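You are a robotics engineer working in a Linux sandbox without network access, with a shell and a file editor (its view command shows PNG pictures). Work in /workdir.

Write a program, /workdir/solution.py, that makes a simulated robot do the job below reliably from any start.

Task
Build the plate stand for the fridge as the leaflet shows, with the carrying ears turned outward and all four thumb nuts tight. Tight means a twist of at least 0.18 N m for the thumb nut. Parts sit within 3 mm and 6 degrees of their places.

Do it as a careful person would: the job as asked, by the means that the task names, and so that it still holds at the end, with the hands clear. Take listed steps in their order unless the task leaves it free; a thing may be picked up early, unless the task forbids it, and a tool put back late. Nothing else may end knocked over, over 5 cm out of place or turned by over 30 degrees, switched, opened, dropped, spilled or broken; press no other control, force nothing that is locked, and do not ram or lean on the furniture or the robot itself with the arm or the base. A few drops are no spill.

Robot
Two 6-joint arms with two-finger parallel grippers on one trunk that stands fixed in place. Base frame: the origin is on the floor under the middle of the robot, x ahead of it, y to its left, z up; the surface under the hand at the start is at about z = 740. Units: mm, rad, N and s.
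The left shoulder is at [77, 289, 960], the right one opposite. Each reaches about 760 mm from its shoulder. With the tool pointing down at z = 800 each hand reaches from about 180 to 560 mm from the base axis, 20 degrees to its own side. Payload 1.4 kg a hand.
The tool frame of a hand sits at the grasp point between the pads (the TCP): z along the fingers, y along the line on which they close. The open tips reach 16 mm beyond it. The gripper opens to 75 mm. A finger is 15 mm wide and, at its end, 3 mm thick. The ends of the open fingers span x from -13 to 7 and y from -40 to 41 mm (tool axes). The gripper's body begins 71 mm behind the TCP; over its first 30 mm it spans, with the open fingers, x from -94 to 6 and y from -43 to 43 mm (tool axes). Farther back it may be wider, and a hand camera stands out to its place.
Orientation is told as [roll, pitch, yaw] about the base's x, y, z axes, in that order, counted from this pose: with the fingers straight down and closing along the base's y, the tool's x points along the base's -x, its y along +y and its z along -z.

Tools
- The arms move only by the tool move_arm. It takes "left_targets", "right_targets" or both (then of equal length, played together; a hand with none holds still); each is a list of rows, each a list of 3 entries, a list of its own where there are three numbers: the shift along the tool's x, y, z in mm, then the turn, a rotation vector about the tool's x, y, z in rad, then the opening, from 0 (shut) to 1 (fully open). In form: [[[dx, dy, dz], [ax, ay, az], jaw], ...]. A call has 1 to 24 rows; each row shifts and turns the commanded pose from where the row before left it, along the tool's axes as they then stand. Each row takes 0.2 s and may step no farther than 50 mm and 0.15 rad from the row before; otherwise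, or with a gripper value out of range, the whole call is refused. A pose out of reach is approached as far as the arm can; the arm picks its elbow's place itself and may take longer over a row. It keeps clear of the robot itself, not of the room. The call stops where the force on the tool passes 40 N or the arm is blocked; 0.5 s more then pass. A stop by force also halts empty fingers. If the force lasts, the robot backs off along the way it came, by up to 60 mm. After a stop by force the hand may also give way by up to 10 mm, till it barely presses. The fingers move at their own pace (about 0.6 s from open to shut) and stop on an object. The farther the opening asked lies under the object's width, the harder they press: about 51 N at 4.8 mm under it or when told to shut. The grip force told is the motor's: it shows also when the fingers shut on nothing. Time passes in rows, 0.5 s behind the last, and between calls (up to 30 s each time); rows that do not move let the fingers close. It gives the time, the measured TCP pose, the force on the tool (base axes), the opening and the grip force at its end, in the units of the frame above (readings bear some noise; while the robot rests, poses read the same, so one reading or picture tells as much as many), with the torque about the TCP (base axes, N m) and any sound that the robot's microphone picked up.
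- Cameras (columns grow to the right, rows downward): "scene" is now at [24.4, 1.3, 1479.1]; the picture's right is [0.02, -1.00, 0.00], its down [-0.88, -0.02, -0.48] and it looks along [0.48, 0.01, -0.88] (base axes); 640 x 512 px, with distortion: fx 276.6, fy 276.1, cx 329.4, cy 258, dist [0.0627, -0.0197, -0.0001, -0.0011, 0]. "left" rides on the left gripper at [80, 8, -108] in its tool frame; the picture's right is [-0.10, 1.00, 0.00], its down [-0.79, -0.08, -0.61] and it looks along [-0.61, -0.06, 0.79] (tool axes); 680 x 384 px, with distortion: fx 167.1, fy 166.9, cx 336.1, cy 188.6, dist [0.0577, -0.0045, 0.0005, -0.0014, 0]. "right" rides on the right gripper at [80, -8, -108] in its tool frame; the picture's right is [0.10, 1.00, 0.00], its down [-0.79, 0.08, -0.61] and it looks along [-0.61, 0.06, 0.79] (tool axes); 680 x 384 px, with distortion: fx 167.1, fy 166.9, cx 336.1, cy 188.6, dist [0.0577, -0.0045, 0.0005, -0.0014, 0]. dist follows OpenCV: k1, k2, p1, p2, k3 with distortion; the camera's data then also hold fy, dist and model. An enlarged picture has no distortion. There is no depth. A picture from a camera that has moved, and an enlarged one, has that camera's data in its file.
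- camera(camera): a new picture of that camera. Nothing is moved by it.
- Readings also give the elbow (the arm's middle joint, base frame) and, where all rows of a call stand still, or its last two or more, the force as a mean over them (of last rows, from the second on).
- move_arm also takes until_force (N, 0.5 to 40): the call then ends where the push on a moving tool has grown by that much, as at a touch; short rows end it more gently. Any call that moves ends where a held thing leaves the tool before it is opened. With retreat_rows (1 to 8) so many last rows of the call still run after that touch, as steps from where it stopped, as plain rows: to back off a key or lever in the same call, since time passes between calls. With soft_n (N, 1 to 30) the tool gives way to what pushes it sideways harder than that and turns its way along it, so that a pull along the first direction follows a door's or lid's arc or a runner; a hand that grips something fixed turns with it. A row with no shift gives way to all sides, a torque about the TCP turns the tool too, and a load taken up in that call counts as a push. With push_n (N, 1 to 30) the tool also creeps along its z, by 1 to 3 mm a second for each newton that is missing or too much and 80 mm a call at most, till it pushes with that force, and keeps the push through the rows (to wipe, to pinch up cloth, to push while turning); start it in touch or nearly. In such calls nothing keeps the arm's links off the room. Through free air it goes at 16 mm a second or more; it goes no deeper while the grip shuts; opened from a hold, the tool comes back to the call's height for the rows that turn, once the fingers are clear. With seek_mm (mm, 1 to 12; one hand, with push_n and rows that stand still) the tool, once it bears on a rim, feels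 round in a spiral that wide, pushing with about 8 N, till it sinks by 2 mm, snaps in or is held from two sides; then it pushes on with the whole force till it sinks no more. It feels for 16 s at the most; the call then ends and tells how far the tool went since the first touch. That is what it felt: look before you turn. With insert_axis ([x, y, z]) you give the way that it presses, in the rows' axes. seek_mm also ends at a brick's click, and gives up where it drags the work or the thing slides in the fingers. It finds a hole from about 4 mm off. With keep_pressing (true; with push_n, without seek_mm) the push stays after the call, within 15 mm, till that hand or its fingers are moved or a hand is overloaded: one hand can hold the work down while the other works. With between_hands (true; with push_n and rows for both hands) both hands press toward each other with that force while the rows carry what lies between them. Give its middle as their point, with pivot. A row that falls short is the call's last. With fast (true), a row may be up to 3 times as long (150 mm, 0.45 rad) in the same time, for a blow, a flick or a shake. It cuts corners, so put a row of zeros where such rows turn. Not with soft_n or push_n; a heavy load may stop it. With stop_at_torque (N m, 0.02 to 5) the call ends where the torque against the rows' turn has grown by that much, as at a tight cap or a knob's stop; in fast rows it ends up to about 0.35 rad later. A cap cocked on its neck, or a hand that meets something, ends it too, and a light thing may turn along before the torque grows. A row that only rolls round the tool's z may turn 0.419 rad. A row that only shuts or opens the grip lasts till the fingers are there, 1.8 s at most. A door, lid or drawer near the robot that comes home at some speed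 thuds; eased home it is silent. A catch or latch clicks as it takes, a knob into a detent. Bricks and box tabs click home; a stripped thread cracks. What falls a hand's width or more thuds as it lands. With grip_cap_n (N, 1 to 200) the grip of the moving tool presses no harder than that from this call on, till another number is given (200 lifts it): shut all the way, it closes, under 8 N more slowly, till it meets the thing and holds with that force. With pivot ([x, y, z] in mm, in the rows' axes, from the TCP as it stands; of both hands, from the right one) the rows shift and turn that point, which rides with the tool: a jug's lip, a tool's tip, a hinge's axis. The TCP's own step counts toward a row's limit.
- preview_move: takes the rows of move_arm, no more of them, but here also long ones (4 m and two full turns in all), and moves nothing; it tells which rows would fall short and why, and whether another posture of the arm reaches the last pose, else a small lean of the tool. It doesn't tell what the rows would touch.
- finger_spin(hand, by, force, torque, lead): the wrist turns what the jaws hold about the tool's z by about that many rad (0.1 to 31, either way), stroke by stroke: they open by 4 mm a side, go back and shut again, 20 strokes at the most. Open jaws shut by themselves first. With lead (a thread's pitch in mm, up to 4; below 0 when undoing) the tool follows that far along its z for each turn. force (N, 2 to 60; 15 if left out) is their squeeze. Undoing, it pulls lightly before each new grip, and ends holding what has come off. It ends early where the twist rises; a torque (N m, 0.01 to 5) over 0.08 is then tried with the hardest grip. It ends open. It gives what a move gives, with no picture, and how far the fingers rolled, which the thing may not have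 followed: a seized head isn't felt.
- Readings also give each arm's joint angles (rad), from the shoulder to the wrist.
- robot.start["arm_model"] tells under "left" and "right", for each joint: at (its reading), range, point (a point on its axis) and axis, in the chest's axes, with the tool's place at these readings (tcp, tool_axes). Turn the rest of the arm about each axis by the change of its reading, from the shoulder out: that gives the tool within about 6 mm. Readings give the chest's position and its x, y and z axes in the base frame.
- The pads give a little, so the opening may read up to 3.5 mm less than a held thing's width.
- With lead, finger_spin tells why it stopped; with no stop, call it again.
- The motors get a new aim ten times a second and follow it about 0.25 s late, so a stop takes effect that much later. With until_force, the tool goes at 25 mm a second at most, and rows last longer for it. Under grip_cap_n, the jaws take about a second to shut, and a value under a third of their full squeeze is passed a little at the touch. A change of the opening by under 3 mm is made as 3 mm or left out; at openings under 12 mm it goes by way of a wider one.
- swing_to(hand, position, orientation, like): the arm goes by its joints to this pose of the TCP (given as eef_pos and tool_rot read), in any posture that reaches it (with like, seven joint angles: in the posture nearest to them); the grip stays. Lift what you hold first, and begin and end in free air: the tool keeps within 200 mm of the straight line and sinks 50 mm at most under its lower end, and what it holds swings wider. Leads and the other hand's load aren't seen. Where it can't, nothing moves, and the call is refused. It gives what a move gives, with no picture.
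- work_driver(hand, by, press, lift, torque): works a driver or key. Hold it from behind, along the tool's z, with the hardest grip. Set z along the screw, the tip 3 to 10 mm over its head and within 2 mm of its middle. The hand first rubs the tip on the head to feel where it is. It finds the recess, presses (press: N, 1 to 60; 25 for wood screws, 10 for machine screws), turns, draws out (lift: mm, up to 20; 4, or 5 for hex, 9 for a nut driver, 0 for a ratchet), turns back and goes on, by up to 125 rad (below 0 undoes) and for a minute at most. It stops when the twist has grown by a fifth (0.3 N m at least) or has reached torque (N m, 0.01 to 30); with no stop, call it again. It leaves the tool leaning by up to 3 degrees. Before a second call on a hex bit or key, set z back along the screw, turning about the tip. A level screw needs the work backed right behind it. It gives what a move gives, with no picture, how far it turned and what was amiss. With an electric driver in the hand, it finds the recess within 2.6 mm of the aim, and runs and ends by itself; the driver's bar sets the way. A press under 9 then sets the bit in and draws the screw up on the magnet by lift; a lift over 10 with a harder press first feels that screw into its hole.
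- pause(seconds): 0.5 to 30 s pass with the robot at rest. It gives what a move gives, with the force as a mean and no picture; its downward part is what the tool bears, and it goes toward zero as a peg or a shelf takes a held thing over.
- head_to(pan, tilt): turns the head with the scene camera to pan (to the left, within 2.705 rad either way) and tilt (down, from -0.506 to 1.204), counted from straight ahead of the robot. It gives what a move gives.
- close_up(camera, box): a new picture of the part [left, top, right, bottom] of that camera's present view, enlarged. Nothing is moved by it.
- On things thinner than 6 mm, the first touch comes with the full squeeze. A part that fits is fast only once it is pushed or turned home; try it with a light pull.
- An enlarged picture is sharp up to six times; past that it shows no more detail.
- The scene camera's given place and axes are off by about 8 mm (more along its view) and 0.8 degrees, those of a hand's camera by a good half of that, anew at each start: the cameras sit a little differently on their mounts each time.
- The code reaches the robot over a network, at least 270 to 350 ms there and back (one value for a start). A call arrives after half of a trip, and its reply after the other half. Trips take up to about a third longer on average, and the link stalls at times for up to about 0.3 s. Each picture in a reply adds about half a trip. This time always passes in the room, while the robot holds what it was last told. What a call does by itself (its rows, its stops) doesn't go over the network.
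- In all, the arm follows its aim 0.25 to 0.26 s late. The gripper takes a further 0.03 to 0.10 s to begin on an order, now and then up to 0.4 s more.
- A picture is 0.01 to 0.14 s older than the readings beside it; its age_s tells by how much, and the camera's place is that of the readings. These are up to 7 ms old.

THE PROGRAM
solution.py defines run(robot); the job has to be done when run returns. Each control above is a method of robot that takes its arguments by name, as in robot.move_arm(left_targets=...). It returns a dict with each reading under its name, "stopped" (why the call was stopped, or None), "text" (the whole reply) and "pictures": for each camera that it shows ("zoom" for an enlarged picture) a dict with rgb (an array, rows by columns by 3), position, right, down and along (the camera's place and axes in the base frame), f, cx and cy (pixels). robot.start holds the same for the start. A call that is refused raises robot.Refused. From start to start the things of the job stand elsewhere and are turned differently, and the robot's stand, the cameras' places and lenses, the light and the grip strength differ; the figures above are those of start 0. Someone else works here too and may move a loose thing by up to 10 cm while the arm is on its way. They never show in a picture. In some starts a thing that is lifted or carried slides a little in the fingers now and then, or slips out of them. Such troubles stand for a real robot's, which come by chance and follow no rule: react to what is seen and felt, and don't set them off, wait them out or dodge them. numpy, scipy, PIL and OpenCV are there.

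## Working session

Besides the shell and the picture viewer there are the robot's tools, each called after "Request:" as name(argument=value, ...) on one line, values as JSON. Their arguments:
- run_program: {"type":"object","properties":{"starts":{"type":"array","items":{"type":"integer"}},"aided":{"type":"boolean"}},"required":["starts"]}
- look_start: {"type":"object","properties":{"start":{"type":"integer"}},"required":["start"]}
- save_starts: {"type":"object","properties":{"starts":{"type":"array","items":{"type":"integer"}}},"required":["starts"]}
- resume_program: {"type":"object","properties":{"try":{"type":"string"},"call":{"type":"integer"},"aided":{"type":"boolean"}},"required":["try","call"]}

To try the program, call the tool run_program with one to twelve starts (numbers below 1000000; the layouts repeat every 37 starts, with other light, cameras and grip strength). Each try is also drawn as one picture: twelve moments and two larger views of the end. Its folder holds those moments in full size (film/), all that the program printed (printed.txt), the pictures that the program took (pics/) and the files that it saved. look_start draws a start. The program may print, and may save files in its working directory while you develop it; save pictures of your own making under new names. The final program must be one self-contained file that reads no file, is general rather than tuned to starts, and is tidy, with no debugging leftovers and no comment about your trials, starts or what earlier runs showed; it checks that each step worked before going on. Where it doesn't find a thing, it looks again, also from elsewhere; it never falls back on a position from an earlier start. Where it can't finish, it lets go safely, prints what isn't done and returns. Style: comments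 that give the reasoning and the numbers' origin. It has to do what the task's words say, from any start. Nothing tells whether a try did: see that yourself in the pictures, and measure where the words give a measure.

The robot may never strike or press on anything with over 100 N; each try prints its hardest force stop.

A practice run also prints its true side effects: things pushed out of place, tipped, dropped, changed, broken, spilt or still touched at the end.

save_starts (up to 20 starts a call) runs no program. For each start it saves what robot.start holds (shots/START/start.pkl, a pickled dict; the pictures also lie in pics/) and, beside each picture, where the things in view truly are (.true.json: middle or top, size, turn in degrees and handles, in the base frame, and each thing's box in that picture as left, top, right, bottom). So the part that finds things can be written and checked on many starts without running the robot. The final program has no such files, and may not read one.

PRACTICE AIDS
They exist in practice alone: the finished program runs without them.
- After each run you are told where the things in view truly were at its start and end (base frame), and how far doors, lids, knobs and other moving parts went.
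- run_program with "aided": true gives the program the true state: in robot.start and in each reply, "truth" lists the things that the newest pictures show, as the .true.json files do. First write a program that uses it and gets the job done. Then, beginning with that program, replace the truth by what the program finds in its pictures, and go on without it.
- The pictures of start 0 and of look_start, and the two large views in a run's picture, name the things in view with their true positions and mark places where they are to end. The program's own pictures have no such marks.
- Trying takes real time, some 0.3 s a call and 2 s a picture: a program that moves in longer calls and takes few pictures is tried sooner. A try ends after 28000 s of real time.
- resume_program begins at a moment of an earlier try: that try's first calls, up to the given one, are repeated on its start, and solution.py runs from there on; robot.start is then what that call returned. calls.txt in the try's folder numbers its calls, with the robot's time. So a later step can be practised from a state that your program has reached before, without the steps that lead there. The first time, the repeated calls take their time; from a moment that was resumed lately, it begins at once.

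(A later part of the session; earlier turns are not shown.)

```bash
cd /workdir; sed -n 278,592p p/80_job.py
```

```text
        if 3.5 < norm(miss) < 12:
            # Stretched far out, the joints have more friction than was learnt.
            self.straight(arm, shift(*miss) @ T, 4)
        if norm((arm.pose - T)[:3, 3]) > 9:
            arm.in_step = False
            raise Trouble(f"the {arm.side} hand doesn't get to its grip")

    def begin(self):
        for arm in self.arms:
            self.rig.get_in_step(arm)
            # The hands start over the rods. Tipping them outward as they rise keeps them in reach.
            T = turn(1, -0.4) @ arm.pose
            T[:3, 3] = arm.pose[:3, 3] + (30, 0, 50)
            self.rig.follow({arm: arm.sweep([arm.solve(T), arm.solve(park_pose(arm))])}, free=True)
        self.rig.call("head_to", pan=0.0, tilt=1.03)

    def calibrate(self, arm):
        """Shows a hand's camera the stand from four postures that differ as much as they can."""
        q, T = viewpoints(self.room(), arm, put(self.cal.stand(), (0, 0, 80)), 340)
        lens, chosen, pictures = self.rig.lenses[arm.side], [], []
        novelty = -norm(q - np.median(q, axis=0), axis=1)
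        while len(chosen) < 4:
            chosen.append(novelty.argmax())
            novelty = norm((q[:, None] - q[chosen]) * [2, 2, 2, 1, 1, 0.5], axis=2).min(1)
        for k in sorted(chosen, key=lambda k: T[k, 2, 2]):
            self.go(arm, T[k], FULL)
            pictures.append(self.rig.snap(arm.side, lens["f"] * np.array([-1, -1, 1, 0.13]) + [lens["cx"], lens["cy"]] * 2))
            self.see_stand(arm, self.rig.hand_view(arm, pictures[-1]))
        self.cal.saw_fingertips(arm.side, pictures, arm.opening)

    # ---- the base

    def bring_stand_near(self):
        """Carries the base to where every nut can be reached from straight above."""
        while overreach(self.arms, self.cal.stand()) > 8:
            here = self.cal.stand()
            for goal, blockers in itertools.islice(stand_goals(self.chart, self.parts, self.arms, here), 30):
                plan = carry_plan(self.chart, [p.thing for p in self.parts if p not in blockers], self.group, self.arms, here, goal)
                if plan:
                    break
            else:
                # With fewer parts about, there may be a way later on.
                return
            # Next to the finished stand, a part may be out of any hand's way.
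            built = [(STAND.body, goal)] + [(kind.body, goal @ Y) for kind, places in STEPS for Y in places]
            blockers += [p for p in self.parts if norm(p.centre - goal[:3, 3]) < 330 and p not in blockers
                         and not can_take(Room(self.chart, built), self.arms, p) and can_take(self.room(without=p), self.arms, p)]
            if blockers:
                self.set_aside(blockers[0], [(STAND.body, X) for X in carried(here, goal, 0, (0.5, 1))])
            else:
                self.carry_stand(goal, *plan)
                self.survey()

    def carry_stand(self, goal, lift, holds):
        for arm, (hold, before, _) in holds.items():
            self.go(arm, self.cal.stand() @ before, 22)
            stand = self.see_stand(arm)
            self.approach(arm, stand @ hold)
            self.rig.set_jaws({arm: 0})
            if not 5 < arm.opening < 11:
                raise Trouble("a hand has missed its rod")
        here = self.cal.stand()
        rows = max(norm((goal - here)[:3, 3]), 130 * angle_between(here, goal)) / 9
        up = eased(lift / 8)
        way = np.array([*(shift(z=s * lift) @ here for s in up), *carried(here, goal, lift, eased(rows)),
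                        *(shift(z=(1 - s) * lift) @ goal for s in up)])
        try:
            self.rig.follow({arm: arm.solve(way @ hold) for arm, (hold, _, _) in holds.items()})
        except Trouble:
            # Stopped on the way: it is set down where it is.
            poses = [arm.pose @ inv(hold) for arm, (hold, _, _) in holds.items()]
            x, y, z = np.mean(poses, axis=0)[:3, 3]
            goal = shift(x, y, TABLE) @ turn(2, yaw_of(sum(poses)))
            way = np.array([shift(z=(1 - s) * (z - TABLE)) @ goal for s in up])
            self.rig.follow({arm: arm.solve(way @ hold) for arm, (hold, _, _) in holds.items()})
        finally:
            self.cal.move_stand(goal, 15)
            for arm, (_, _, after) in holds.items():
                arm.way_out = goal @ after
        self.rig.set_jaws({arm: 22 for arm in holds})
        for arm in holds:
            self.straight(arm, arm.way_out)
            self.travel(arm, park_pose(arm))

    # ---- parts

    def choose(self, kind, places):
        """The loose part of a kind that is easiest to bring to one of the places, the arm for it, and the way on."""
        options = []
        for part in self.parts:
            if part.kind is kind:
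                room = self.room(without=part)
                options.append((part, room, {arm: takes(room, arm, part, kind.grips).cost for arm in self.arms}))
        options = [o for o in options if np.isfinite(list(o[2].values())).any()]
        options.sort(key=lambda o: np.min(list(o[2].values())) + 3 * (1 - o[0].good))
        best = np.inf, None
        for part, room, take in options:
            onward = Onward(room, self.arms, kind, self.cal.stand(), places)
            if min((take[arm] + onward.cost[arm]).min() for arm in self.arms) > Onward.EASY:
                onward.allow_stops(self.shelves(kind))
            for arm in self.arms:
                if (take[arm] + onward.cost[arm]).min() < best[0]:
                    best = (take[arm] + onward.cost[arm]).min(), (part, arm, onward)
            if best[0] < Onward.EASY + Onward.STOP:
                break
        return best[1]

    def shelves(self, kind):
        """Places on the stand where a part can be put down for the other hand: for nuts, the upper bars."""
        bars = [Y for k, Y in self.seated if k is BAR and Y[2, 3] > LOWER_BARS + 10]
        return [Part(kind, self.cal.stand() @ Y @ shift(z=11)) for Y in bars if kind is NUT]

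    def pick(self, arm, part, onward):
        """Takes a part by the grip that costs least, with `onward` counted in for each."""
        grips, tried = part.kind.grips, []
        for _ in range(5):
            take = takes(self.room(without=part), arm, part, grips, tried=tried)
            g = (take.cost + onward).argmin()
            if np.isinf(take.cost[g] + onward[g]):
                raise Trouble(f"the {part.kind.name} can't be taken as it lies")
            plan, opening = take[g], grips[g].span + 14
            if tried and apart(plan["before"], arm.pose) < 30:
                break
            self.go(arm, plan["before"], opening)
            self.failed.append(plan["tool"])
            if not behind_plate(arm, arm.pose, part.centre):
                self.see_part(arm, part)
            tried.append(self.failed.pop())
        else:
            raise Trouble(f"the {part.kind.name} looks different from each side")
        arm.jaw = opening
        self.failed.append(plan["tool"])
        part.close = self.surveyed = False
        self.approach(arm, plan["tool"])
        self.rig.set_jaws({arm: 0})
        self.parts.remove(part)
        self.has_taken(arm, part, grips[g], plan["tool"])
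        arm.way_out = shift(z=LIFT) @ plan["tool"]
        self.straight(arm, arm.way_out, 10)
        self.see_hold(arm)
        self.failed.pop()

    def has_taken(self, arm, part, grip, aimed):
        """Notes how a part is held: the jaws centre it and set it square, but leave the hand's other errors."""
        arm.part, arm.grip = part, grip
        arm.hold = grip.held @ twist(untwist(inv(aimed) @ arm.pose) * [1, 0, 1, 0, 1, 0])
        # One that is taken askew may not be free to turn till it is lifted.
        self.check_hold(arm, grip.span - grip.width)

    def hand_over(self, giver, onward):
        """Passes a part to the other hand in the air; that turns it over if need be."""
        taker, part = self.rig.other(giver), giver.part
        X, grip, hold = meeting(self.chart, self.stand_things() + self.loose(), giver, onward)
        self.go(giver, X @ giver.hold)
        giver.way_out = None
        self.see_hold(giver)
        X = giver.pose @ inv(giver.hold)
        self.travel(taker, X @ hold @ shift(z=-BACK), grip.width + 14)
        for back in (25, 0):
            view = self.rig.look(taker, put(X, part.kind.corners), 130)
            fit = find_in_air(view, part.kind, X, hand_at(giver.pose, giver.opening))
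            if fit.good < LIKELY:
                raise Trouble(f"the {taker.side} hand doesn't see the {part.kind.name} that is held out")
            X = fit.X
            self.straight(taker, X @ hold @ shift(z=-back), 8, free=back > 0)
        self.rig.set_jaws({taker: 0})
        self.has_taken(taker, part, grip, X @ hold)
        taker.way_out = None
        self.let_go(giver, giver.pose @ shift(z=-BACK))
        self.see_hold(taker)

    def let_go(self, arm, before):
        part, opening = arm.part, arm.grip.width + 9
        self.rig.set_jaws({arm: opening})
        arm.part, arm.way_out = None, before
        self.straight(arm, before, 12)
        return part

    def best_stop(self, arm, stops):
        """How to put the held part on the stop that costs least, of some (spot, cost from there); or None."""
        room, grip, best = self.room(), arm.grip.as_held(arm.hold), (np.inf, None)
        for spot, rest in stops:
            down = takes(room, arm, spot, [grip], letting_go=True)
            if down.cost[0] + rest < best[0]:
                best = down.cost[0] + rest, down[0]
        return best[1]

    def put_down(self, arm, stops):
        plan = self.best_stop(arm, stops)
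        if plan is None:
            raise Trouble(f"there is no place to put the {arm.part.kind.name} down")
        released = plan["tool"] @ inv(arm.hold)
        self.go(arm, shift(z=LIFT) @ plan["tool"])
        self.see_hold(arm)
        T = released @ arm.hold
        self.straight(arm, shift(z=6) @ T, 10, free=True)
        # A millimetre too deep, so that it surely stands; the arm gives.
        self.straight(arm, shift(z=-1) @ T, 4)
        part = self.let_go(arm, plan["before"] @ inv(plan["tool"]) @ T)
        self.parts.append(Part(part.kind, plan["part"]))

    def empty(self, arm):
        """Puts down what a hand holds: the right way up if it can, else in another way to lie, else back where it was."""
        kind = arm.part.kind
        places = spots(self.room(), kind, 80)
        tipped_over = (Part(kind, kind.resting(R, place.centre, kind.bottom(place.X)))
                       for place in places[:15] for rests in kind.rests[1:] if kind.round for R in rests)
        for group in (places, tipped_over, [arm.part]):
            stops = list(itertools.islice(((place, 0.0) for place in group if self.best_stop(arm, [(place, 0.0)])), 8))
            if stops:
                break
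        self.put_down(arm, stops)

    def set_aside(self, part, keep_free):
        """Puts a part that is in the way somewhere else."""
        room = self.room(without=part)
        places = spots(Room(self.chart, self.stand_things() + self.loose() + keep_free), part.kind, 30)
        options = []
        for arm in self.arms:
            onward = np.min([takes(room, arm, place, part.kind.grips, True).cost for place in places], axis=0)
            options.append(((takes(room, arm, part, part.kind.grips).cost + onward).min(), arm, onward))
        _, arm, onward = min(options, key=lambda o: o[0])
        self.pick(arm, part, onward)
        self.put_down(arm, [(place, 0.0) for place in places])

    def shove(self, part):
        """Pushes a part along the table to where it can be taken, and finds it again. False if there is no way."""
        # A sleeve that stands would only topple, or be forced against its peg.
        plan = np.ptp(put(part.X, part.kind.corners)[:, 2]) < 50 and shove_plan(self.room(without=part), self.arms, part)
        if not plan:
            return False
        arm, poses, X = plan
        self.go(arm, poses[0], SHOVE_GAP)
        self.failed.append(poses[1])
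        self.straight(arm, poses[1], 10)
        part.X, part.good, part.close, self.surveyed = X, LIKELY, False, False
        self.rig.follow({arm: arm.sweep(arm.solve(np.array(poses[2:-1])))})
        arm.way_out = poses[-1]
        self.straight(arm, poses[-1])
        self.look_closer(part.kind, part.centre)
        return True

    def in_the_way(self, part):
        """A loose part that can be taken, and has to go before this one can; or None."""
        def free(p, without):
            return can_take(Room(self.chart, self.stand_things() + [q.thing for q in self.parts if q not in without]), self.arms, p)

        near = sorted((p for p in self.parts if 0 < norm(p.centre - part.centre) < 280), key=lambda p: norm(p.centre - part.centre))
        if not free(part, [part, *near]):
            return None
        for p in near[::-1]:
            if free(part, [part, *(q for q in near if q is not p)]):
                near.remove(p)
        return next((p for p in near if free(p, [p])), None)

    def make_available(self, kind):
        """When no part of a kind can be taken: looks closer at one, clears the way to one, shifts one, or looks for more."""
        if not self.surveyed:
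            return self.survey()
        stuck = [part for part in self.parts if part.kind is kind]
        for part in stuck:
            if self.is_unchecked(part):
                return self.check(part)
        for part in stuck:
            blocker = self.in_the_way(part)
            if blocker:
                return self.set_aside(blocker, [(part.kind.body, shift(x, y) @ part.X) for x in (-180, -90, 0) for y in (-60, 0, 60)])
        if any(self.shove(part) for part in stuck if part.close):
            return None
        if sum(part.close for part in stuck) == self.wanted[kind] or not self.hunt(kind):
            self.ghosts, self.searched = [], []
            for part in stuck:
                part.close = False
            raise Trouble(f"no {kind.name} can be found and taken")

    def advance(self, kind, places):
        """Brings one part to one of the open places, or a stop nearer to it."""
        if self.started is not None:
            return self.screw_anew()
        places = self.open_places(kind, places)
        if not places:
            return None
        self.bring_stand_near()
        chosen = self.choose(kind, places)
        if chosen is None:
            return self.make_available(kind)
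        part, arm, onward = chosen
        if part.centre[0] < BY_PLATE and self.is_unchecked(part):
            return self.check(part)
        self.pick(arm, part, onward.cost[arm])
        for _ in range(2):
            room, grip = self.room(), arm.grip.as_held(arm.hold)
            way = min((fits(room, arm, kind, self.cal.stand(), place, [grip]) for place in places), key=lambda way: way.cost[0])
            if way.cost[0] < 3 * Onward.EASY:
                self.failed.append(way[0]["part"] @ arm.hold)
                self.seat(arm, way[0])
                return self.failed.pop()
            onward.allow_stops(self.shelves(kind))
            if not self.best_stop(arm, onward.stops):
                onward.add_stops(arm, grip)
            if self.best_stop(arm, onward.stops):
                break
            self.hand_over(arm, onward.in_one_hand[self.rig.other(arm)])
            arm = self.rig.other(arm)
        self.put_down(arm, onward.stops)

    def feel_down(self, arm, X, radius):
        """Lowers the held part to X and circles there, so that its holes find the rods if it bears on them."""
        swing = radius / ROD_X * (len(arm.part.kind.holes) > 1)
        poses = [shift(z=z) @ X for z in (7, 4, 2)]
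        for k, size in enumerate(np.interp(range(15), (0, 4, 11, 14), (0.3, 1, 1, 0))):
            aside = radius * size * np.array([np.cos(k), np.sin(k)])
            poses.append(shift(*aside) @ X @ turn(2, 0.7 * swing * size * np.sin(1.5 * k)))
        path = arm.solve(np.array(poses) @ arm.hold)
        if np.isnan(path).any():
```

```bash
cd /workdir; cat dev.py; cat devrun.py; cat t_flow.py; ls lay; ls runs/031_start36/st | sort -n | tail -30 | tr '\n' ' '
```

```text
import glob,time,pickle,sys,re
for _f in sorted(glob.glob('/workdir/p/[1-9]*.py')): exec(compile(open(_f).read(),_f,'exec'))
from data import *
np.set_printoptions(precision=2,suppress=True,linewidth=170)
def draw(v,things,im=None,col=(0,255,0),others=(),k=1):
    if im is None: im=cv2.resize(v.rgb,None,fx=k,fy=k,interpolation=cv2.INTER_CUBIC)[...,::-1].copy()
    for u in v.outline(things,others,gap=3)[1]: cv2.circle(im,tuple(np.round((u+.5)*k-.5).astype(int)),0 if k==1 else 1,col,-1)
    return im
def grid(ims,cols,f,scale=1):
    h=max(i.shape[0] for i in ims);w=max(i.shape[1] for i in ims); M=np.zeros((h*((len(ims)+cols-1)//cols),w*cols,3),np.uint8)
    for n,i in enumerate(ims): M[n//cols*h:n//cols*h+i.shape[0],n%cols*w:n%cols*w+i.shape[1]]=i
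    cv2.imwrite(f,M if scale==1 else cv2.resize(M,None,fx=scale,fy=scale,interpolation=cv2.INTER_AREA))
def frames(run,pat):
    """(call, picture file, line) for logged lines"""
    calls=[l.split() for l in open(f'runs/{run}/calls.txt')]; shots=[int(c[0]) for c in calls if c[-1]=='close_up']
    files=dict(zip(shots,sorted(glob.glob(f'runs/{run}/pics/*zoom.png'))))
    for l in open(f'runs/{run}/log.txt'):
        m=re.match(r'\[(\d+) t\d+\]\s*'+pat,l)
        if m: yield int(m[1]),files[int(m[1])],l
KINDS={k.name:k for k in [STAND,*KIT]}
class U(pickle.Unpickler):
    def persistent_load(s,i): return None if i=='robot' else globals()[i[6:]] if i.startswith('class ') else KINDS[i]
    def find_class(s,m,n): return globals()[n] if 'run_path' in m else super().find_class(m,n)
def loadjob(f): return U(open(f,'rb')).load()
def dumped(run,*names):
    files=sorted(glob.glob(f'runs/{run}/pics/*zoom.png')); f=open(f'runs/{run}/frames.pkl','rb')
    while True:
        try: d=pickle.load(f)
        except EOFError: return
        if d['name'] in names: d['file']=files[d['pic']-1]; d['things']=[(KINDS[k],X) for k,X in d['things']]; yield d
import json
def loadpic(f):
    d=json.load(open(f[:-4]+'.json')); d['rgb']=cv2.imread(f)[...,::-1].copy(); return d
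def viewof(d,white=np.zeros(3),screens=()): return View(loadpic(d['file']),d['camera'],white,screens)
import os
def st(run,call):
    fs=sorted(int(f[:-4]) for f in os.listdir(f'/workdir/runs/{run}/st')); c=max([f for f in fs if f<=call] or fs[:1]); return loadjob(f'/workdir/runs/{run}/st/{c}.pkl')
def chartpic(job,extra=()):
    c=job.chart; im=np.dstack([c.table*90+c.mats*80+c.clutter*80]*3).astype(np.uint8); k=3
    im=cv2.resize(im,None,fx=k,fy=k,interpolation=cv2.INTER_NEAREST)
    for (b,X),col in [(t,(0,255,0)) for t in job.stand_things()+job.loose()]+[(t,(0,0,255)) for t in extra]:
        for p in balls(b,X): cv2.circle(im,(int((p[1]+802.5)/5*k),int((p[0]-147.5)/5*k)),max(1,int(p[3]/5*k)),col,1)
    return im[::-1,::-1][:,150:-120].copy()


# ======================= development wrapper
import os, re, pickle, time, traceback, glob
np.set_printoptions(precision=2, suppress=True, linewidth=200)
LOG = open("log.txt", "a", buffering=1)
FRAMES = open("frames.pkl", "ab")
os.makedirs("ov", exist_ok=True); os.makedirs("st", exist_ok=True)
DEV = dict(calls=0, pics=0, view=None, t=0, truth=[], depth=0, fits=[])
def log(*a): print(f"[{DEV['calls']} t{DEV['t']:.0f}]" + " " * DEV["depth"], *a, file=LOG)
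class Spy:
    def __init__(s, r): s.r = r; s.start = r.start; s.Refused = r.Refused
    def __getattr__(s, n):
        def f(**k):
            DEV["calls"] += 1
            if DEV["calls"] > DEV.get("cap", 1080): raise RuntimeError("cap")
            try: r = getattr(s.r, n)(**k)
            except s.Refused as e: log("REFUSED", n, e); raise
            DEV["t"] = r.get("time", DEV["t"])
            if r.get("truth"): DEV["truth"] = r["truth"]
            DEV["text"] = r.get("text", "")
            if n == "close_up": DEV["pics"] += 1
            if r.get("stopped") or n in ("finger_spin",) or re.search("sound|hear|thud|crack|click", r.get("text", "")) or "seek_mm" in k: log("TEXT", n, re.sub(r"(left|right)_(joint|elbow|tool_rot).*\n|chest.*\n|head pan.*", "", r["text"]).replace("\n", " | ")[:900])
            return r
        return f
_vi = View.__init__
def _view_init(s, *a, **k): _vi(s, *a, **k); DEV["view"] = s; DEV["fits"] = []
View.__init__ = _view_init
_vf = View.fit
def _view_fit(s, *a, **k): f = _vf(s, *a, **k); DEV["fits"].append(f.good); return f
View.fit = _view_fit
def overlay(name, things, others=(), **more):
    v = DEV["view"]; bodies = {id(k.body): k.name for k in [STAND, *KIT]}
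    pickle.dump(dict(name=name, call=DEV["calls"], pic=DEV["pics"], camera=v.camera, screens=[X for _, X in v.screens], truth=DEV["truth"], things=[(bodies[id(b)], X) for b, X in things], **more), FRAMES); FRAMES.flush()
    v = DEV["view"]; im = v.rgb[..., ::-1].copy()
    for t in things:
        for u in v.outline([t], [o for o in [*things, *others] if o is not t], gap=4)[1]: cv2.circle(im, tuple(np.round(u).astype(int)), 0, (0, 0, 255), -1)
    cv2.imwrite(f"ov/{DEV['calls']:04d}_{name}.jpg", im, [1, 92])
TN = {"base": "plate stand base", "ring": "plate ring", "bar": "plate bar", "ear": "carrying ear"}
def vs_truth(kind, X):
    c = put(X, (0, 0, 96)) if kind is STAND else kind.centre(X)
    T = [t for t in DEV["truth"] if t["name"] == TN.get(kind.name, kind.name)]
    if not T: return ""
    t = min(T, key=lambda t: norm(c - t["centre"]))
    return f"err {c - t['centre']} tilt {t.get('tilt')} dyaw {(np.degrees(yaw_of(X)) - t['yaw'] + 45) % 90 - 45:.1f}"
def true_miss(kind, stand, X):
    """estimated minus true place of a part relative to the stand"""
    out = []
    for name, c in ((TN.get(kind.name, kind.name), kind.centre(stand @ X)), (TN["base"], put(stand, (0, 0, 96)))):
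        T = [t for t in DEV["truth"] if t["name"] == name]
        if not T: return ""
        t = min(T, key=lambda t: norm(c - t["centre"])); out.append((c - t["centre"], t))
    return f"BIAS {stand[:3, :3].T @ (out[0][0] - out[1][0])} truetilt {out[0][1].get('tilt')}"
def wrap(cls, name, after=None, before=None):
    f = getattr(cls, name)
    def g(s, *a, **k):
        if before: before(s, *a, **k)
        DEV["depth"] += 1
        try: r = f(s, *a, **k)
        except SETBACKS as e:
            if not hasattr(e, "told"):
                if not isinstance(e, Trouble): log("TROUBLE ARITH", traceback.format_exc())
                e.told = 1; log("TROUBLE in", name, e, np.array(DEV["fits"][-6:]))
                if name.startswith("see"): overlay("bad_" + name, [])
            raise
        finally: DEV["depth"] -= 1
        if after:
            try: after(s, r, *a, **k)
            except Exception: log("devfail", traceback.format_exc())
        return r
    setattr(cls, name, g)
def x6(T): x = untwist(T); return np.r_[x[:3], np.degrees(x[3:])]
def force(arm): return np.array(arm.rig.state[arm.side + "_contact_force"])
def a_stand(s, r, arm, view=None, also=()):
    log("stand", arm.side, np.array(DEV["fits"][-3:]), "local", x6(inv(s.cal.stand()) @ r), vs_truth(STAND, r))
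    overlay("stand", [(b, r @ Y) for b, Y in s.group] + s.in_hand(arm))
    if arm.part:
        X = inv(r) @ arm.pose @ inv(arm.hold); h = put(X, arm.part.kind.holes)
        rods = np.array(RODS + [(0, 0)]); log("  holes off", np.array([p[:2] - rods[norm(rods - p[:2], axis=1).argmin()] for p in h]).ravel(), "z", h[:, 2], "tilt %.1f" % np.degrees(min(tilt_of(X), np.pi - tilt_of(X))), true_miss(arm.part.kind, r, X))
wrap(Job, "see_stand", a_stand)
def a_hold(s, r, arm):
    log("hold", arm.side, "%.1f good %.2f n %d" % (arm.opening, r.good, r.count), "vs grip", x6(inv(arm.grip.held) @ arm.hold), vs_truth(arm.part.kind, arm.pose @ inv(arm.hold))); overlay("hold", s.in_hand(arm), tool=arm.pose, prior=DEV["prior"], opening=arm.opening)
wrap(Job, "see_hold", a_hold, lambda s, arm: DEV.update(prior=arm.hold))
def b_part(s, arm, part): DEV["was"] = part.centre
def a_part(s, r, arm, part):
    log("part", part.kind.name, part.centre, "moved", part.centre - DEV["was"], "tilt %.0f" % np.degrees(tilt_of(part.X)), "%.2f" % max(DEV["fits"][-4:]), vs_truth(part.kind, part.X)); overlay("part", s.loose())
wrap(Job, "see_part", a_part, b_part)
def a_survey(s, r, *a):
    log("survey", s.cal.stand()[:2, 3], "%.0f" % np.degrees(yaw_of(s.cal.stand())), vs_truth(STAND, s.cal.stand()), [(p.kind.name[:2], *map(int, p.centre), int(np.degrees(tilt_of(p.X))), round(p.good, 2)) for p in s.parts]); overlay("survey", s.stand_things() + s.loose())
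wrap(Job, "survey", a_survey)
def a_closer(s, r, kind, target): log("CLOSER", target, [(p.kind.name[:2], *map(int, p.centre), int(np.degrees(tilt_of(p.X))), round(p.good, 2)) for p in s.parts if p.close]); overlay("closer", s.stand_things() + s.loose())
wrap(Job, "look_closer", a_closer)
def a_feel(s, r, arm, X, radius): log("feel", radius, "off", (put(arm.pose @ inv(arm.hold), arm.part.kind.holes) - put(X, arm.part.kind.holes)).ravel(), "F", force(arm))
wrap(Job, "feel_down", a_feel)
def _view_fit2(s, *a, **k): f = _view_fit(s, *a, **k); DEV["fit"] = f; return f
View.fit = _view_fit2
def a_seated(s, r, arm, kind, Y):
    f = DEV["fit"]; log("SEATED" if r is not None else "SEATED NOT", kind.name, "good %.2f n %d" % (f.good, f.count), x6(inv(s.cal.stand() @ Y) @ f.X), vs_truth(kind, s.cal.stand() @ Y)); overlay("seated", s.stand_things() + [(kind.body, f.X)])
wrap(Job, "see_seat", a_seated)
wrap(Job, "straight", lambda s, r, arm, T, *a, **k: log("straight", T[:3, 3], "off", (arm.pose - T)[:3, 3], "%.1f deg" % np.degrees(angle_between(T, arm.pose)), "F", force(arm)))
wrap(Job, "travel", lambda s, r, arm, T, *a, **k: log("travel", arm.side, T[:3, 3], "off", (arm.pose - T)[:3, 3]))
wrap(Job, "calibrate", lambda s, r, arm: log("cal", arm.side, (s.cal.x[Calibration.ARM[arm.side]:][:18].reshape(3, 6) * [1, 1, 1, 57, 57, 57]).ravel()))
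for n in ("carry_stand", "seat", "put_down", "set_aside", "screw", "let_go", "recover", "hunt", "hand_over", "lower"):
    if hasattr(Job, n): wrap(Job, n, None, lambda s, *a, n=n, **k: log(n.upper()))
wrap(Job, "pick", lambda s, r, arm, *a: log("picked pitch %.0f" % np.degrees(tilt_of(arm.hold @ DOWN))), lambda s, arm, part, *a: log("PICK", arm.side, part.kind.name, part.centre))
wrap(Arm, "has_strayed", lambda s, r: r and log("TEXT STRAYED", s.side, (s.aim - s.read - s.sag) * 1000, s.read, re.sub(r"(left|right)_(joint|elbow|tool_rot|wrist|opening|gripper).*\n|chest.*\n|head pan.*", "", DEV["text"]).replace("\n", " | ")[:500]))
def a_nut(s, r, arm, X): log("nut", "%.2f" % max(DEV["fits"])); overlay("nut", [(NUT.body, r)])
wrap(Job, "see_nut", a_nut)
wrap(Job, "tighten", lambda s, r, arm, X, *a: log("TEXT TIGHTEN most %.2f at %.2f" % r, put(inv(s.cal.stand()), X[:3, 3])))
wrap(Job, "turn_nut", lambda s, r, arm, X, at, start, end, sq: log("turn %.2f-%.2f" % (start, end), sq, "z %.1f" % (X[2, 3] - TABLE), "tq %.2f" % arm.torque, force(arm), arm.opening))
wrap(Job, "shove", lambda s, r, part: log("TEXT SHOVED", r, part.centre), lambda s, part: log("TEXT SHOVE", part.kind.name, part.centre))
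wrap(Job, "take_stock", lambda s, r: log("STOCK done"))
wrap(Job, "give_up", None, lambda s, e: log("TROUBLE GIVE UP", e))
for n in ("survey", "choose", "make_available", "bring_stand_near", "screw_anew", "begin"): wrap(Job, n)
KINDS = {k.name: k for k in [STAND, *KIT]}
class P(pickle.Pickler):
    def persistent_id(s, o):
        if isinstance(o, Kind): return o.name
        if isinstance(o, Spy): return "robot"
        if isinstance(o, type) and o.__name__ in globals() and o.__module__ == Job.__module__: return "class " + o.__name__
def save_state(s, *a, **k):
    log("STATE saved; cpu %.0f" % time.process_time()); P(open(f"st/{DEV['calls']}.pkl", "wb")).dump(s)
wrap(Job, "advance", None, save_state)
RESUME = None
def run(robot):
    spy = Spy(robot)
    if "experiment" in globals(): experiment(int(os.getcwd().split("start")[-1]))
    try:
        if RESUME:
            class U(pickle.Unpickler):
                def persistent_load(s, i): return spy if i == "robot" else globals()[i[6:]] if i.startswith("class ") else KINDS[i]
            job = U(open(RESUME, "rb")).load(); DEV["calls"] = int(os.path.basename(RESUME)[:-4]); job.assemble()
        else:
            Job(spy).build()
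    except Exception:
        log(traceback.format_exc()); print(traceback.format_exc()[-600:])
    log("END cpu %.0f" % time.process_time(), DEV["pics"], "pics")
# the planner alone, with an ideal robot and ideal eyes
exec(open('/workdir/t_plan.py').read().split("if __name__")[0])
class IdealRig(Rig):
    def __init__(s):
        st=pickle.load(open('shots/0/start.pkl','rb')); s.state=dict(st); s.lenses=st['pictures']; s.rows=0
        s.cal=Calibration({side: inv(read_pose(st, side)) @ frame_of(st['pictures'][side]) for side in SIDES}, None)
        s.arms=[Arm(s,side) for side in SIDES]
    def setq(s,arm,q):
        T=forward(arm.sign,q); s.state[arm.side+'_eef_pos']=T[:3,3]; s.state[arm.side+'_tool_rot']=Rotation.from_matrix((T@DOWN)[:3,:3]).as_euler('xyz'); s.state[arm.side+'_joint angles']=np.insert(q,2,0); arm.aim=q
    def follow(s,paths,free=0,**k):
        for arm,p in paths.items():
            assert np.isfinite(p).all(); s.setq(arm,p[-1]); s.rows+=len(p)+5
    def get_in_step(s,arm): pass
    def look(s,*a): pass
    def set_jaws(s,o,*a):
        for arm,v in o.items(): arm.jaw=v; s.state[arm.side+'_opening']=max(v,8)
    def call(s,*a,**k): return {'text':'twist'}
def find_in_air(view,kind,X,others):
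    f=Fit(X); f.good=1; return f
class IdealJob(Job):
    def __init__(s,n):
        s.rig=IdealRig(); s.cal,s.arms=s.rig.cal,s.rig.arms; B,s.parts,s.chart=load(n); s.cal.move_stand(B); s.seated=[]; s.ghosts=[]; s.homes={}; s.started=None; s.failed=[]; s.surveyed=True; s.searched=[]; s.txt=''
    def survey(s):
        s.surveyed=True
        for a in s.arms: s.park(a)
    def see_stand(s,arm,view=None,also=()): return s.cal.stand()
    def height_in_stand(s,*a,**k): return 0
    def look_closer(s,k,t): s.txt+=' look'
    def hunt(s,k): return False
    def tighten(s,arm,X,at,start): s.txt+="[%.1f]"%start; return 1,at
    def see_nut(s,arm,X): return s.cal.stand()@shift(*s.started[:3,3])@inv(shift(*put(inv(s.cal.stand()),X[:3,3])))@inv(s.cal.stand())@X
    def hand_over(s,*a): s.txt+=' HO'; super().hand_over(*a); arm=s.rig.other(a[0]); s.txt+='(%d,%d,%d)'%tuple(arm.pose[:3,3])
    def see_part(s,*a): pass
    def see_hold(s,*a): pass
    def check_hold(s,*a): pass
    def calibrate(s,arm): s.txt+=' vp%d'%len(viewpoints(s.room(),arm,put(s.cal.stand(),(0,0,80)),340)[0])
    def pick(s,arm,part,onward):
        X=part.X; super().pick(arm,part,onward); s.txt+=' %s%s%d'%(part.kind.name[:2],arm.side[0].upper(),np.degrees(tilt_of(arm.hold@DOWN)))+('l' if angle_between(arm.grip.pose,arm.grip.held)>.01 else '')+('x%d'%put(arm.hold,(0,0,9))[0] if part.kind is BAR else '')
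    def put_down(s,*a): super().put_down(*a); s.txt+='>(%d,%d,%d)'%tuple(s.parts[-1].X[:3,3])
    def seat(s,arm,plan): super().seat(arm,plan); s.txt+='v%d'%plan['drop'] if plan['drop'] else ''
for n in map(int,sys.argv[1:]):
    j=IdealJob(n); t0=time.time(); j.begin()
    for a in j.arms: j.calibrate(a)
    for kind,places in STEPS:
        places=list(places)
        for _ in range(12):
            places=j.open_places(kind,places)
            if not places: break
            try: j.advance(kind,places)
            except Trouble as t:
                j.txt+=f' !!{t} {[(p.centre.round(),int(np.degrees(tilt_of(p.X)))) for p in j.parts if p.kind is kind]}'.replace('array',''); j.seated+=[(kind,Y) for Y in places]; j.parts=[p for p in j.parts if p.kind is not kind or kind is BAR]
                for a in j.arms: a.part=None; a.jaw=30; j.rig.setq(a,a.solve(park_pose(a)))
                break
    print(n,'t%d rows%d'%(time.time()-t0,j.rig.rows),j.txt,flush=True)
0.pkl
1.pkl
10.pkl
11.pkl
12.pkl
13.pkl
14.pkl
17.pkl
18.pkl
19.pkl
2.pkl
20.pkl
21.pkl
22.pkl
23.pkl
24.pkl
25.pkl
26.pkl
27.pkl
28.pkl
29.pkl
3.pkl
30.pkl
31.pkl
32.pkl
33.pkl
34.pkl
35.pkl
36.pkl
4.pkl
5.pkl
6.pkl
7.pkl
8.pkl
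9.pkl
34.pkl 74.pkl 96.pkl 118.pkl 141.pkl 171.pkl 194.pkl 218.pkl 240.pkl 261.pkl 282.pkl 307.pkl 330.pkl 357.pkl 381.pkl 410.pkl 467.pkl 519.pkl 532.pkl 593.pkl 600.pkl 603.pkl 610.pkl 
```

```bash
cd /workdir; cat t_goal.py; sed -n 1,30p t_plan.py; cat p/70_planning.py | sed -n 1,260p
```

```text
from dev import *
seen={}
for r in sorted(glob.glob('runs/0*_start*')):
    fs=sorted(glob.glob(r+'/pics/*zoom.png'))
    if len(fs)>=3 and os.path.exists(r+'/frames.pkl') and 'resume' not in r:
        ds=[json.load(open(f[:-4]+'.json')) for f in fs[:3]]
        if all(d['position'][2]>1400 for d in ds) and ds[0]['cx']>ds[1]['cx']>ds[2]['cx']: seen[int(re.search(r'start(\d+)',r)[1])%37]=r
if sys.argv[1]=='0': print('missing',set(range(37))-set(seen))
job=st('031_start26',0)
for k in (0,1): job.cal.x[Calibration.ARM[job.arms[k].side]:][:18]=0
for lay,run in sorted(seen.items())[int(sys.argv[1])::2]:
    P=mosaic([loadpic(f) for f in sorted(glob.glob(f'{run}/pics/*zoom.png'))[:3]]); white=table_colour(P['rgb'])
    v=View(P,frame_of(P),white,[MOUNT]); B=find_stand(v,[]).X; L=shift(*B[:2,3],TABLE)@turn(2,yaw_of(B)); v=View(P,L@inv(B)@frame_of(P),white,[MOUNT]); here=L
    th=[(STAND.body,L)]; chart=Chart(v,th); parts=search(v,chart,L,th,KIT); chart=Chart(v,th+[p.thing for p in parts])
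    pickle.dump((chart.__dict__,L,[(p.kind.name,p.X,p.good) for p in parts]),open(f'lay/{lay}.pkl','wb'))
    o=overreach(job.arms,here); msg=''
    if o>8:
        msg='NO PLAN'
        for n,(goal,bl) in enumerate(itertools.islice(stand_goals(chart,parts,job.arms,here),30)):
            plan=carry_plan(chart,[p.thing for p in parts if p not in bl],[(STAND.body,np.eye(4))],job.arms,here,goal)
            if plan: msg=f'{n} {goal[:2,3]} {int(np.degrees(yaw_of(goal)))} over {int(overreach(job.arms,goal))} {[p.kind.name for p in bl]} lift {plan[0]}'; break
    print(lay,run[5:],len(parts),chart.sides,here[:2,3].round(),int(np.degrees(yaw_of(here))),'over %.0f'%o,msg,flush=True)
exec(open('/workdir/dev.py').read())
K={k.name:k for k in KIT}
class FakeRig:
    def __init__(s):
        st=pickle.load(open('shots/0/start.pkl','rb')); s.state=dict(st)
        s.cal=Calibration({side: inv(read_pose(st, side)) @ frame_of(st['pictures'][side]) for side in SIDES}, None)
        s.arms=[Arm(s,side) for side in SIDES]
def load(s):
    B,parts,ch=pickle.load(open(f'tmp/sv{s}.pkl','rb')); chart=Chart.__new__(Chart); chart.__dict__.update(ch)
    return B,[Part(K[n],X,g) for n,X,g in parts],chart
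if __name__=='__main__':
  rig=FakeRig(); arms=rig.arms
  for s in map(int,sys.argv[1:]):
    B,parts,chart=load(s); t0=time.time(); txt=f'{s} far {farthest_rod(B):.0f}'
    for stage in range(3):
        if farthest_rod(B)<NUT_REACH: break
        for n,(goal,blk) in zip(range(25),stand_goals(chart,parts,B)):
            plan=carry_plan(chart,[p.thing for p in parts if p not in blk],[(STAND.body,np.eye(4))],arms,B,goal)
            if plan: break
        else: txt+=' NO PLAN'; break
        txt+=f' -> #{n} {goal[:2,3]} yaw {np.degrees(yaw_of(goal))%180:.0f} turn {np.degrees(yaw_of(inv(B)@goal)):.0f} far {farthest_rod(goal):.0f} lift {plan[0]} blk {[p.kind.name for p in blk]} pitch {[int(np.degrees(tilt_of(p[0]@DOWN))) for p in plan[1].values()]}'
        B=goal; parts=[p for p in parts if p not in blk]
    print(txt,'t %.1f'%(time.time()-t0),flush=True)
    pickle.dump(B,open(f'tmp/goal{s}.pkl','wb'))
# ---------------------------------------------------------------------------------- planning

MARGIN = 16.0  # kept from everything on long moves: the arm trails by up to 1 cm, and things are known to 5 mm
SLACK = 0.03  # kept from the joints' ends, so that the commands can lead (rad)
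BACK = 65.0  # a hand looks at a part from this far before it takes it
LIFT = 25.0  # a part goes straight up this far, off its peg or rails, before it is carried
OWN_GAP = 5.0  # kept from the mounting plate on top of all else, as the robot changes any row that would touch it
SHOVE_GAP = 4.0  # the jaws' opening when they push a part along
HAND_BOX = np.array([(-94, -70, -150), (104, 70, TIP)])
HAND_BALLS = np.array([(-5, 0, -5, 25), (-25, 0, -45, 42), (-44, 0, -90, 62), (35, 0, -118, 25), (88, 0, -118, 32)])
ELBOW_BALLS = np.array([(0, 0, 0, 70), (0, 0, 60, 60)])  # the joint, and the forearm's rear end; generous, as walls aren't seen


def apart(A, B):
    """How far the hand's ends are moved from one tool pose to another."""
    return norm(put(A, HAND_BOX) - put(B, HAND_BOX), axis=-1).max(-1)


def hand_points(opening, dense=False):
    """The hand's corners in the tool's frame, the fingers' first; if dense, points between them too."""
    groups = [put(Y, s.corners) for s in FINGER for Y in (shift(y=opening / 2), MIRROR @ shift(y=opening / 2))]
    groups += [s.corners for s in PALM]
    if dense:
        groups = [(a + b) / 2 for g in groups for a, b in itertools.combinations_with_replacement(g, 2)]
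    return np.vstack(groups)


def box_gap(box, points):
    return np.maximum(box.lo - points, points - box.hi).max(-1)


def hand_gap(points, opening):
    """How far points in the tool's frame are from the hand, at least."""
    beside = np.column_stack([points[:, 0], abs(points[:, 1]) - opening / 2, points[:, 2]])
    return np.min([(p @ s.planes[:, :3].T + s.planes[:, 3]).max(1)
                   for p, solids in ((beside, FINGER), (points, PALM)) for s in solids], axis=0)


def arm_balls(frames):
    """Balls (n, 8, 4) that cover forearm and wrist, sized from pictures of the arm."""
    elbow, pitch, wrist, tool = (frame[..., :3, 3] for frame in frames)
    centres = [elbow + s * (pitch - elbow) for s in (0, 0.25, 0.5, 0.75, 1)]
    centres += [(pitch + wrist) / 2, wrist, put(frames[2], [(-10, 0, 60)])[..., 0, :]]
    radii = np.broadcast_to([45, 45, 45, 45, 45, 45, 55, 42], tool.shape[:-1] + (8,))
    return np.concatenate([np.stack(centres, -2), radii[..., None]], -1)


def own_gap(frames):
    """With the wrist bent and rolled far, the camera comes to the hand's own forearm."""
    camera = put(frames[3], PALM[3].corners.mean(0, keepdims=True))
    return norm(camera - arm_balls(frames)[:, 3:5, :3], axis=2).min(1) - 72


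def plate_gap(arm, q, opening):
    """How far the hand keeps from the mounting plate by the joints' readings, which the robot itself goes by."""
    T = forward(arm.sign, q - arm.offsets)
    gap, near = np.full(len(T), 99.0), (T[:, 0, 3] < 350) & (T[:, 2, 3] < 1000)
    corners = put(T[near], hand_points(opening))
    edges = T[near, None, :3, 3] * (0, 1, 0) + [(PLATE.hi[0], y, z) for y in range(-144, 145, 12) for z in (PLATE.lo[2], PLATE.hi[2])]
    edges = put(inv(T[near]), edges.clip(PLATE.lo, PLATE.hi))
    gap[near] = np.minimum(box_gap(PLATE, corners).min(1), hand_gap(edges.reshape(-1, 3), opening).reshape(edges.shape[:2]).min(1))
    return gap - OWN_GAP


def behind_plate(arm, T, point):
    """For tool poses T: whether the mounting plate hides a point on the table from the hand's camera, or nearly."""
    eye = (T @ arm.rig.cal.mounts[arm.side])[..., :3, 3]
    share = ((eye[..., 2:] - PLATE.hi[2]) / np.maximum(eye[..., 2:] - point[2], 1)).clip(0)
    return box_gap(PLATE, eye + share * (point - eye)) < 10


def put_balls(T, rows):
    return np.concatenate([put(T, rows[:, :3]), np.broadcast_to(rows[:, 3:], (*T.shape[:-2], len(rows), 1))], -1)


def arms_gap(arms, postures):
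    """How far the two arms keep from each other, in postures whose arrays broadcast."""
    a, b = (np.concatenate([arm_balls(frames), put_balls(frames[3], HAND_BALLS)], -2)
            for frames in (arm.frames(q) for arm, q in zip(arms, postures)))
    a, b = a[..., :, None, :], b[..., None, :, :]
    return (norm(a[..., :3] - b[..., :3], axis=-1) - a[..., 3] - b[..., 3]).min((-1, -2))


def row_of_balls(a, b, radius=4):
    return np.insert(np.linspace(a, b, int(norm(np.subtract(a, b)) / 12)), 3, radius, axis=1)


JOINT_WEIGHTS = np.array([1, 1, 1, 0.6, 0.5, 0.3])


def leg(a, b):
    """Postures from a (left out) to b, 25 mrad apart at most."""
    return np.linspace(a, b, 2 + int(abs(b - a).max() / 0.025))[1:]


def by_stops(stops, free):
    """The shortest free way from the first posture to the second through any of the others."""
    cost = norm((stops[:, None] - stops) * JOINT_WEIGHTS, axis=2) + 0.25
    checked = set()
    for _ in range(100):
        distance, before = dijkstra(cost, indices=1, return_predecessors=True)
        if np.isinf(distance[0]):
            break
        way = [0]
        while way[-1] != 1:
            way.append(before[way[-1]])
        # The legs at the ends are the likeliest to be blocked.
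        for i, j in sorted(set(zip(way, way[1:])) - checked, key=min):
            if not free(leg(stops[i], stops[j])).all():
                cost[i, j] = cost[j, i] = np.inf
                break
            checked.add((i, j))
        else:
            return stops[way]
    return None


def by_trees(stops, free):
    """A free way from the first posture to the second, by random trees that grow from both till they meet."""
    def grow(tree, target):
        branch = min(tree, key=lambda way: norm((way[-1] - target) * JOINT_WEIGHTS))
        steps = leg(branch[-1], target)
        count = np.r_[free(steps), False].argmin()
        if count:
            tree.append([*branch, steps[count - 1]])
        return count, count == len(steps)

    random, trees = np.random.default_rng(0), [[[end]] for end in stops[:2]]
    for _ in range(1000):
        tree, other = sorted(trees, key=lambda t: len(t) * random.random())
        near = tree[random.integers(len(tree))][-1] if random.random() < 0.8 else random.choice(stops)
        if grow(tree, near + random.normal(size=6) * random.choice((0.04, 0.1, 0.25)) / JOINT_WEIGHTS)[0] \
                and grow(other, tree[-1][-1])[1]:
            rough = trees[0][-1] + trees[1][-1][-2::-1]
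            way, k = rough[:1], 0
            while k < len(rough) - 1:
                k = next((j for j in range(len(rough) - 1, k + 1, -1) if free(leg(rough[k], rough[j])).all()), k + 1)
                way.append(rough[k])
            return np.array(way)
    return None


class Room:
    """All that an arm has to keep clear of: the furniture, some things, and perhaps the other arm."""

    def __init__(self, chart, things, other=None, posture=None, failed=()):
        self.chart, self.things, self.failed = chart, things, failed
        small = [np.zeros((3, 4))] + [balls(*thing) for thing in things]  # the tree below needs three balls at least
        if chart.leaflet is not None:
            small += [row_of_balls((x, y, TABLE), (x + LEAN * CARD, y, TABLE + CARD)) for x, y in chart.leaflet]
        # The head's mast and the shoulders, with room for the distance that the robot keeps from itself.
        self.large = np.array([(0, 0, z, 70) for z in range(850, 1400, 70)]
                              + [(60, y, z, r) for y in (300, -300) for z, r in ((880, 50), (950, 70))])
        if other is not None:
            frames = other.frames(other.q if posture is None else posture)
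            small.append(np.insert(put(frames[3], hand_points(other.opening, True)), 3, 4 if posture is None else 0, axis=1))
            self.large = np.vstack([self.large, arm_balls(frames)])
        self.small = np.vstack(small)
        self.tree = cKDTree(self.small[:, :3])

    def reluctance(self, T):
        """A cost for tool poses that are like ones in which a step has failed."""
        return sum(4 * ramp(apart(T, pose), 60, 10) for pose in self.failed)

    def side_gap(self, points):
        """Beyond the table's sides there may be a wall, or someone else's things."""
        return np.minimum(points[..., 1] - self.chart.sides[0], self.chart.sides[1] - points[..., 1]) + 15

    def furniture_gap(self, points):
        """How far points are from the large balls, the leaflet and what stands beside the table."""
        x, y, z = np.moveaxis(points, -1, 0)
        gap = self.side_gap(points)
        if self.chart.leaflet is not None:
            (x0, y0), (x1, y1) = self.chart.leaflet
            before = x0 + (x1 - x0) * (y - y0) / (y1 - y0) + LEAN * (z - TABLE) - x
            gap = np.minimum(gap, np.max([before, y0 - y, y - y1, z - TABLE - CARD], axis=0))
        return np.minimum(gap, (norm(points[..., None, :] - self.large[:, :3], axis=-1) - self.large[:, 3]).min(-1))

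    def ball_gap(self, rows, floor=True):
        """How far balls (n, k, 4) keep from everything, for each n."""
        centres, radii = rows[..., :3], rows[..., 3]
        distance, nearest = self.tree.query(centres, k=3)
        gap = np.min([(distance - self.small[nearest, 3]).min(-1), self.furniture_gap(centres), box_gap(PLATE, centres) - OWN_GAP], axis=0)
        if floor:
            gap = np.minimum(gap, centres[..., 2] - self.chart.height(centres))
        return (gap - radii).min(-1)

    def clearance(self, arm, q, opening, load=None, dig=0.0):
        """How far the arm in postures q (n, 6) keeps from everything, up to 30 mm; -99 out of reach.

        The fingertips may come `dig` mm nearer to the floor than that.
        """
        out = np.full(len(q), -99.0)
        valid = arm.slack(q) > SLACK
        if not valid.any():
            return out
        frames = arm.frames(q[valid])
        T, body, corners = frames[3], arm_balls(frames), hand_points(opening)
        points = put(T, corners)
        floor = points[..., 2] - self.chart.height(points) + dig * (corners[:, 2] > -11)
        gap = np.minimum(np.minimum(floor, self.furniture_gap(points)).min(1), self.ball_gap(body[:, 2:])).clip(None, 30)
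        gap = np.minimum(gap, (self.side_gap(put(frames[0], ELBOW_BALLS[:, :3])) - ELBOW_BALLS[:, 3]).min(1))
        gap = np.where(own_gap(frames) < 0, -99, np.minimum(gap, plate_gap(arm, q[valid], opening)))
        near = self.small[cKDTree(T[:, :3, 3]).query(self.small[:, :3])[0] < 210]
        local = put(inv(T), near[:, :3])
        n, m = np.nonzero(((local > HAND_BOX[0] - 35) & (local < HAND_BOX[1] + 35)).all(2) & (gap > -5)[:, None])
        np.minimum.at(gap, n, hand_gap(local[n, m], opening) - near[m, 3])
        if load is not None:
            gap = np.minimum(gap, self.ball_gap(put_balls(T, load)))
        out[valid] = gap
        return out

    def route(self, arm, goal):
        """Postures that lead to the goal posture by a free way; None if there is none."""
        opening, load = max(arm.opening, arm.jaw), arm.load
        ends = np.array([arm.q, goal])
        poses, gaps = arm.frames(ends)[3], self.clearance(arm, ends, opening, load)
        stops = [np.r_[end[0], 0, 1.2, 0.5, np.pi / 2, roll] for end in ends for roll in (0, *ends[:, 5])]
        for T in poses:
            outward = np.r_[unit(T[:2, 3] - (60, 300 * arm.sign)), 0]
            for up, inward, pitch in itertools.product((30, 65, 105, 150, 200, 260), (0, 60, 140, -60), (0, 0.5)):
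                via = twist(np.r_[0, 0, 0, pitch * np.cross(outward, UP)]) @ T
                via[:3, 3] = T[:3, 3] + up * UP - inward * outward
                stops.append(arm.solve(via))
            stops += [arm.solve(T @ shift(z=-back)) for back in (30, 70)]

        for search_way, margin, widening in ((by_stops, MARGIN, 0.2), (by_stops, MARGIN, 0.06),
                                             (by_trees, MARGIN, 0.1), (by_trees, 0.6 * MARGIN, 0.03)):
            def free(q):
                # Next to its ends a way may be as tight as they are.
                gone = apart(arm.frames(np.nan_to_num(q))[3][:, None], poses)
                needed = np.minimum(margin, (gaps.clip(-20) - 2.5 + widening * gone).min(1))
                return self.clearance(arm, q, opening, load) >= needed

            way = search_way(np.vstack([ends, np.array(stops)[free(np.array(stops))]]), free)
            if way is not None:
                return way[1:]
        return None

    def access(self, arm, T, width, spare=7.0):
        """What it costs to bring the hand, open by `spare` mm a side, to each of the tool poses T,
        and the poses from which to do it: straight back along the fingers, or straight up."""
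        cost, before = np.full(len(T), np.inf), T.copy()
        q, opening = arm.solve(T), width + 2 * spare
        gap = self.clearance(arm, q, opening, dig=9)
        index = np.flatnonzero(gap > 0)
        gap = np.minimum(gap[index], self.clearance(arm, q[index], width + spare / 2, dig=9) + 2)
        for extra, direction in ((0, -T[index, :3, 2]), (0.3, UP)):
            way = np.repeat(T[None, index], 4, 0)
            way[..., :3, 3] += np.array([0.15, 0.35, 0.65, 1])[:, None, None] * BACK * direction
            postures = arm.solve(way)
            gaps = self.clearance(arm, postures.reshape(-1, 6), opening, dig=9).reshape(4, -1)
            least = np.minimum(gap, np.minimum(gaps[:3].min(0), gaps[3] - 5))
            reach = np.minimum(arm.slack(postures[3]), arm.slack(q[index]))
            total = np.where(least > 0, extra + (np.maximum(8 - least, 0) / 3) ** 2 + 1.5 * ramp(reach, 0.25, 0) ** 2, np.inf)
            better = total < cost[index]
            cost[index[better]], before[index[better]] = total[better], way[3, better]
        return cost, before
```

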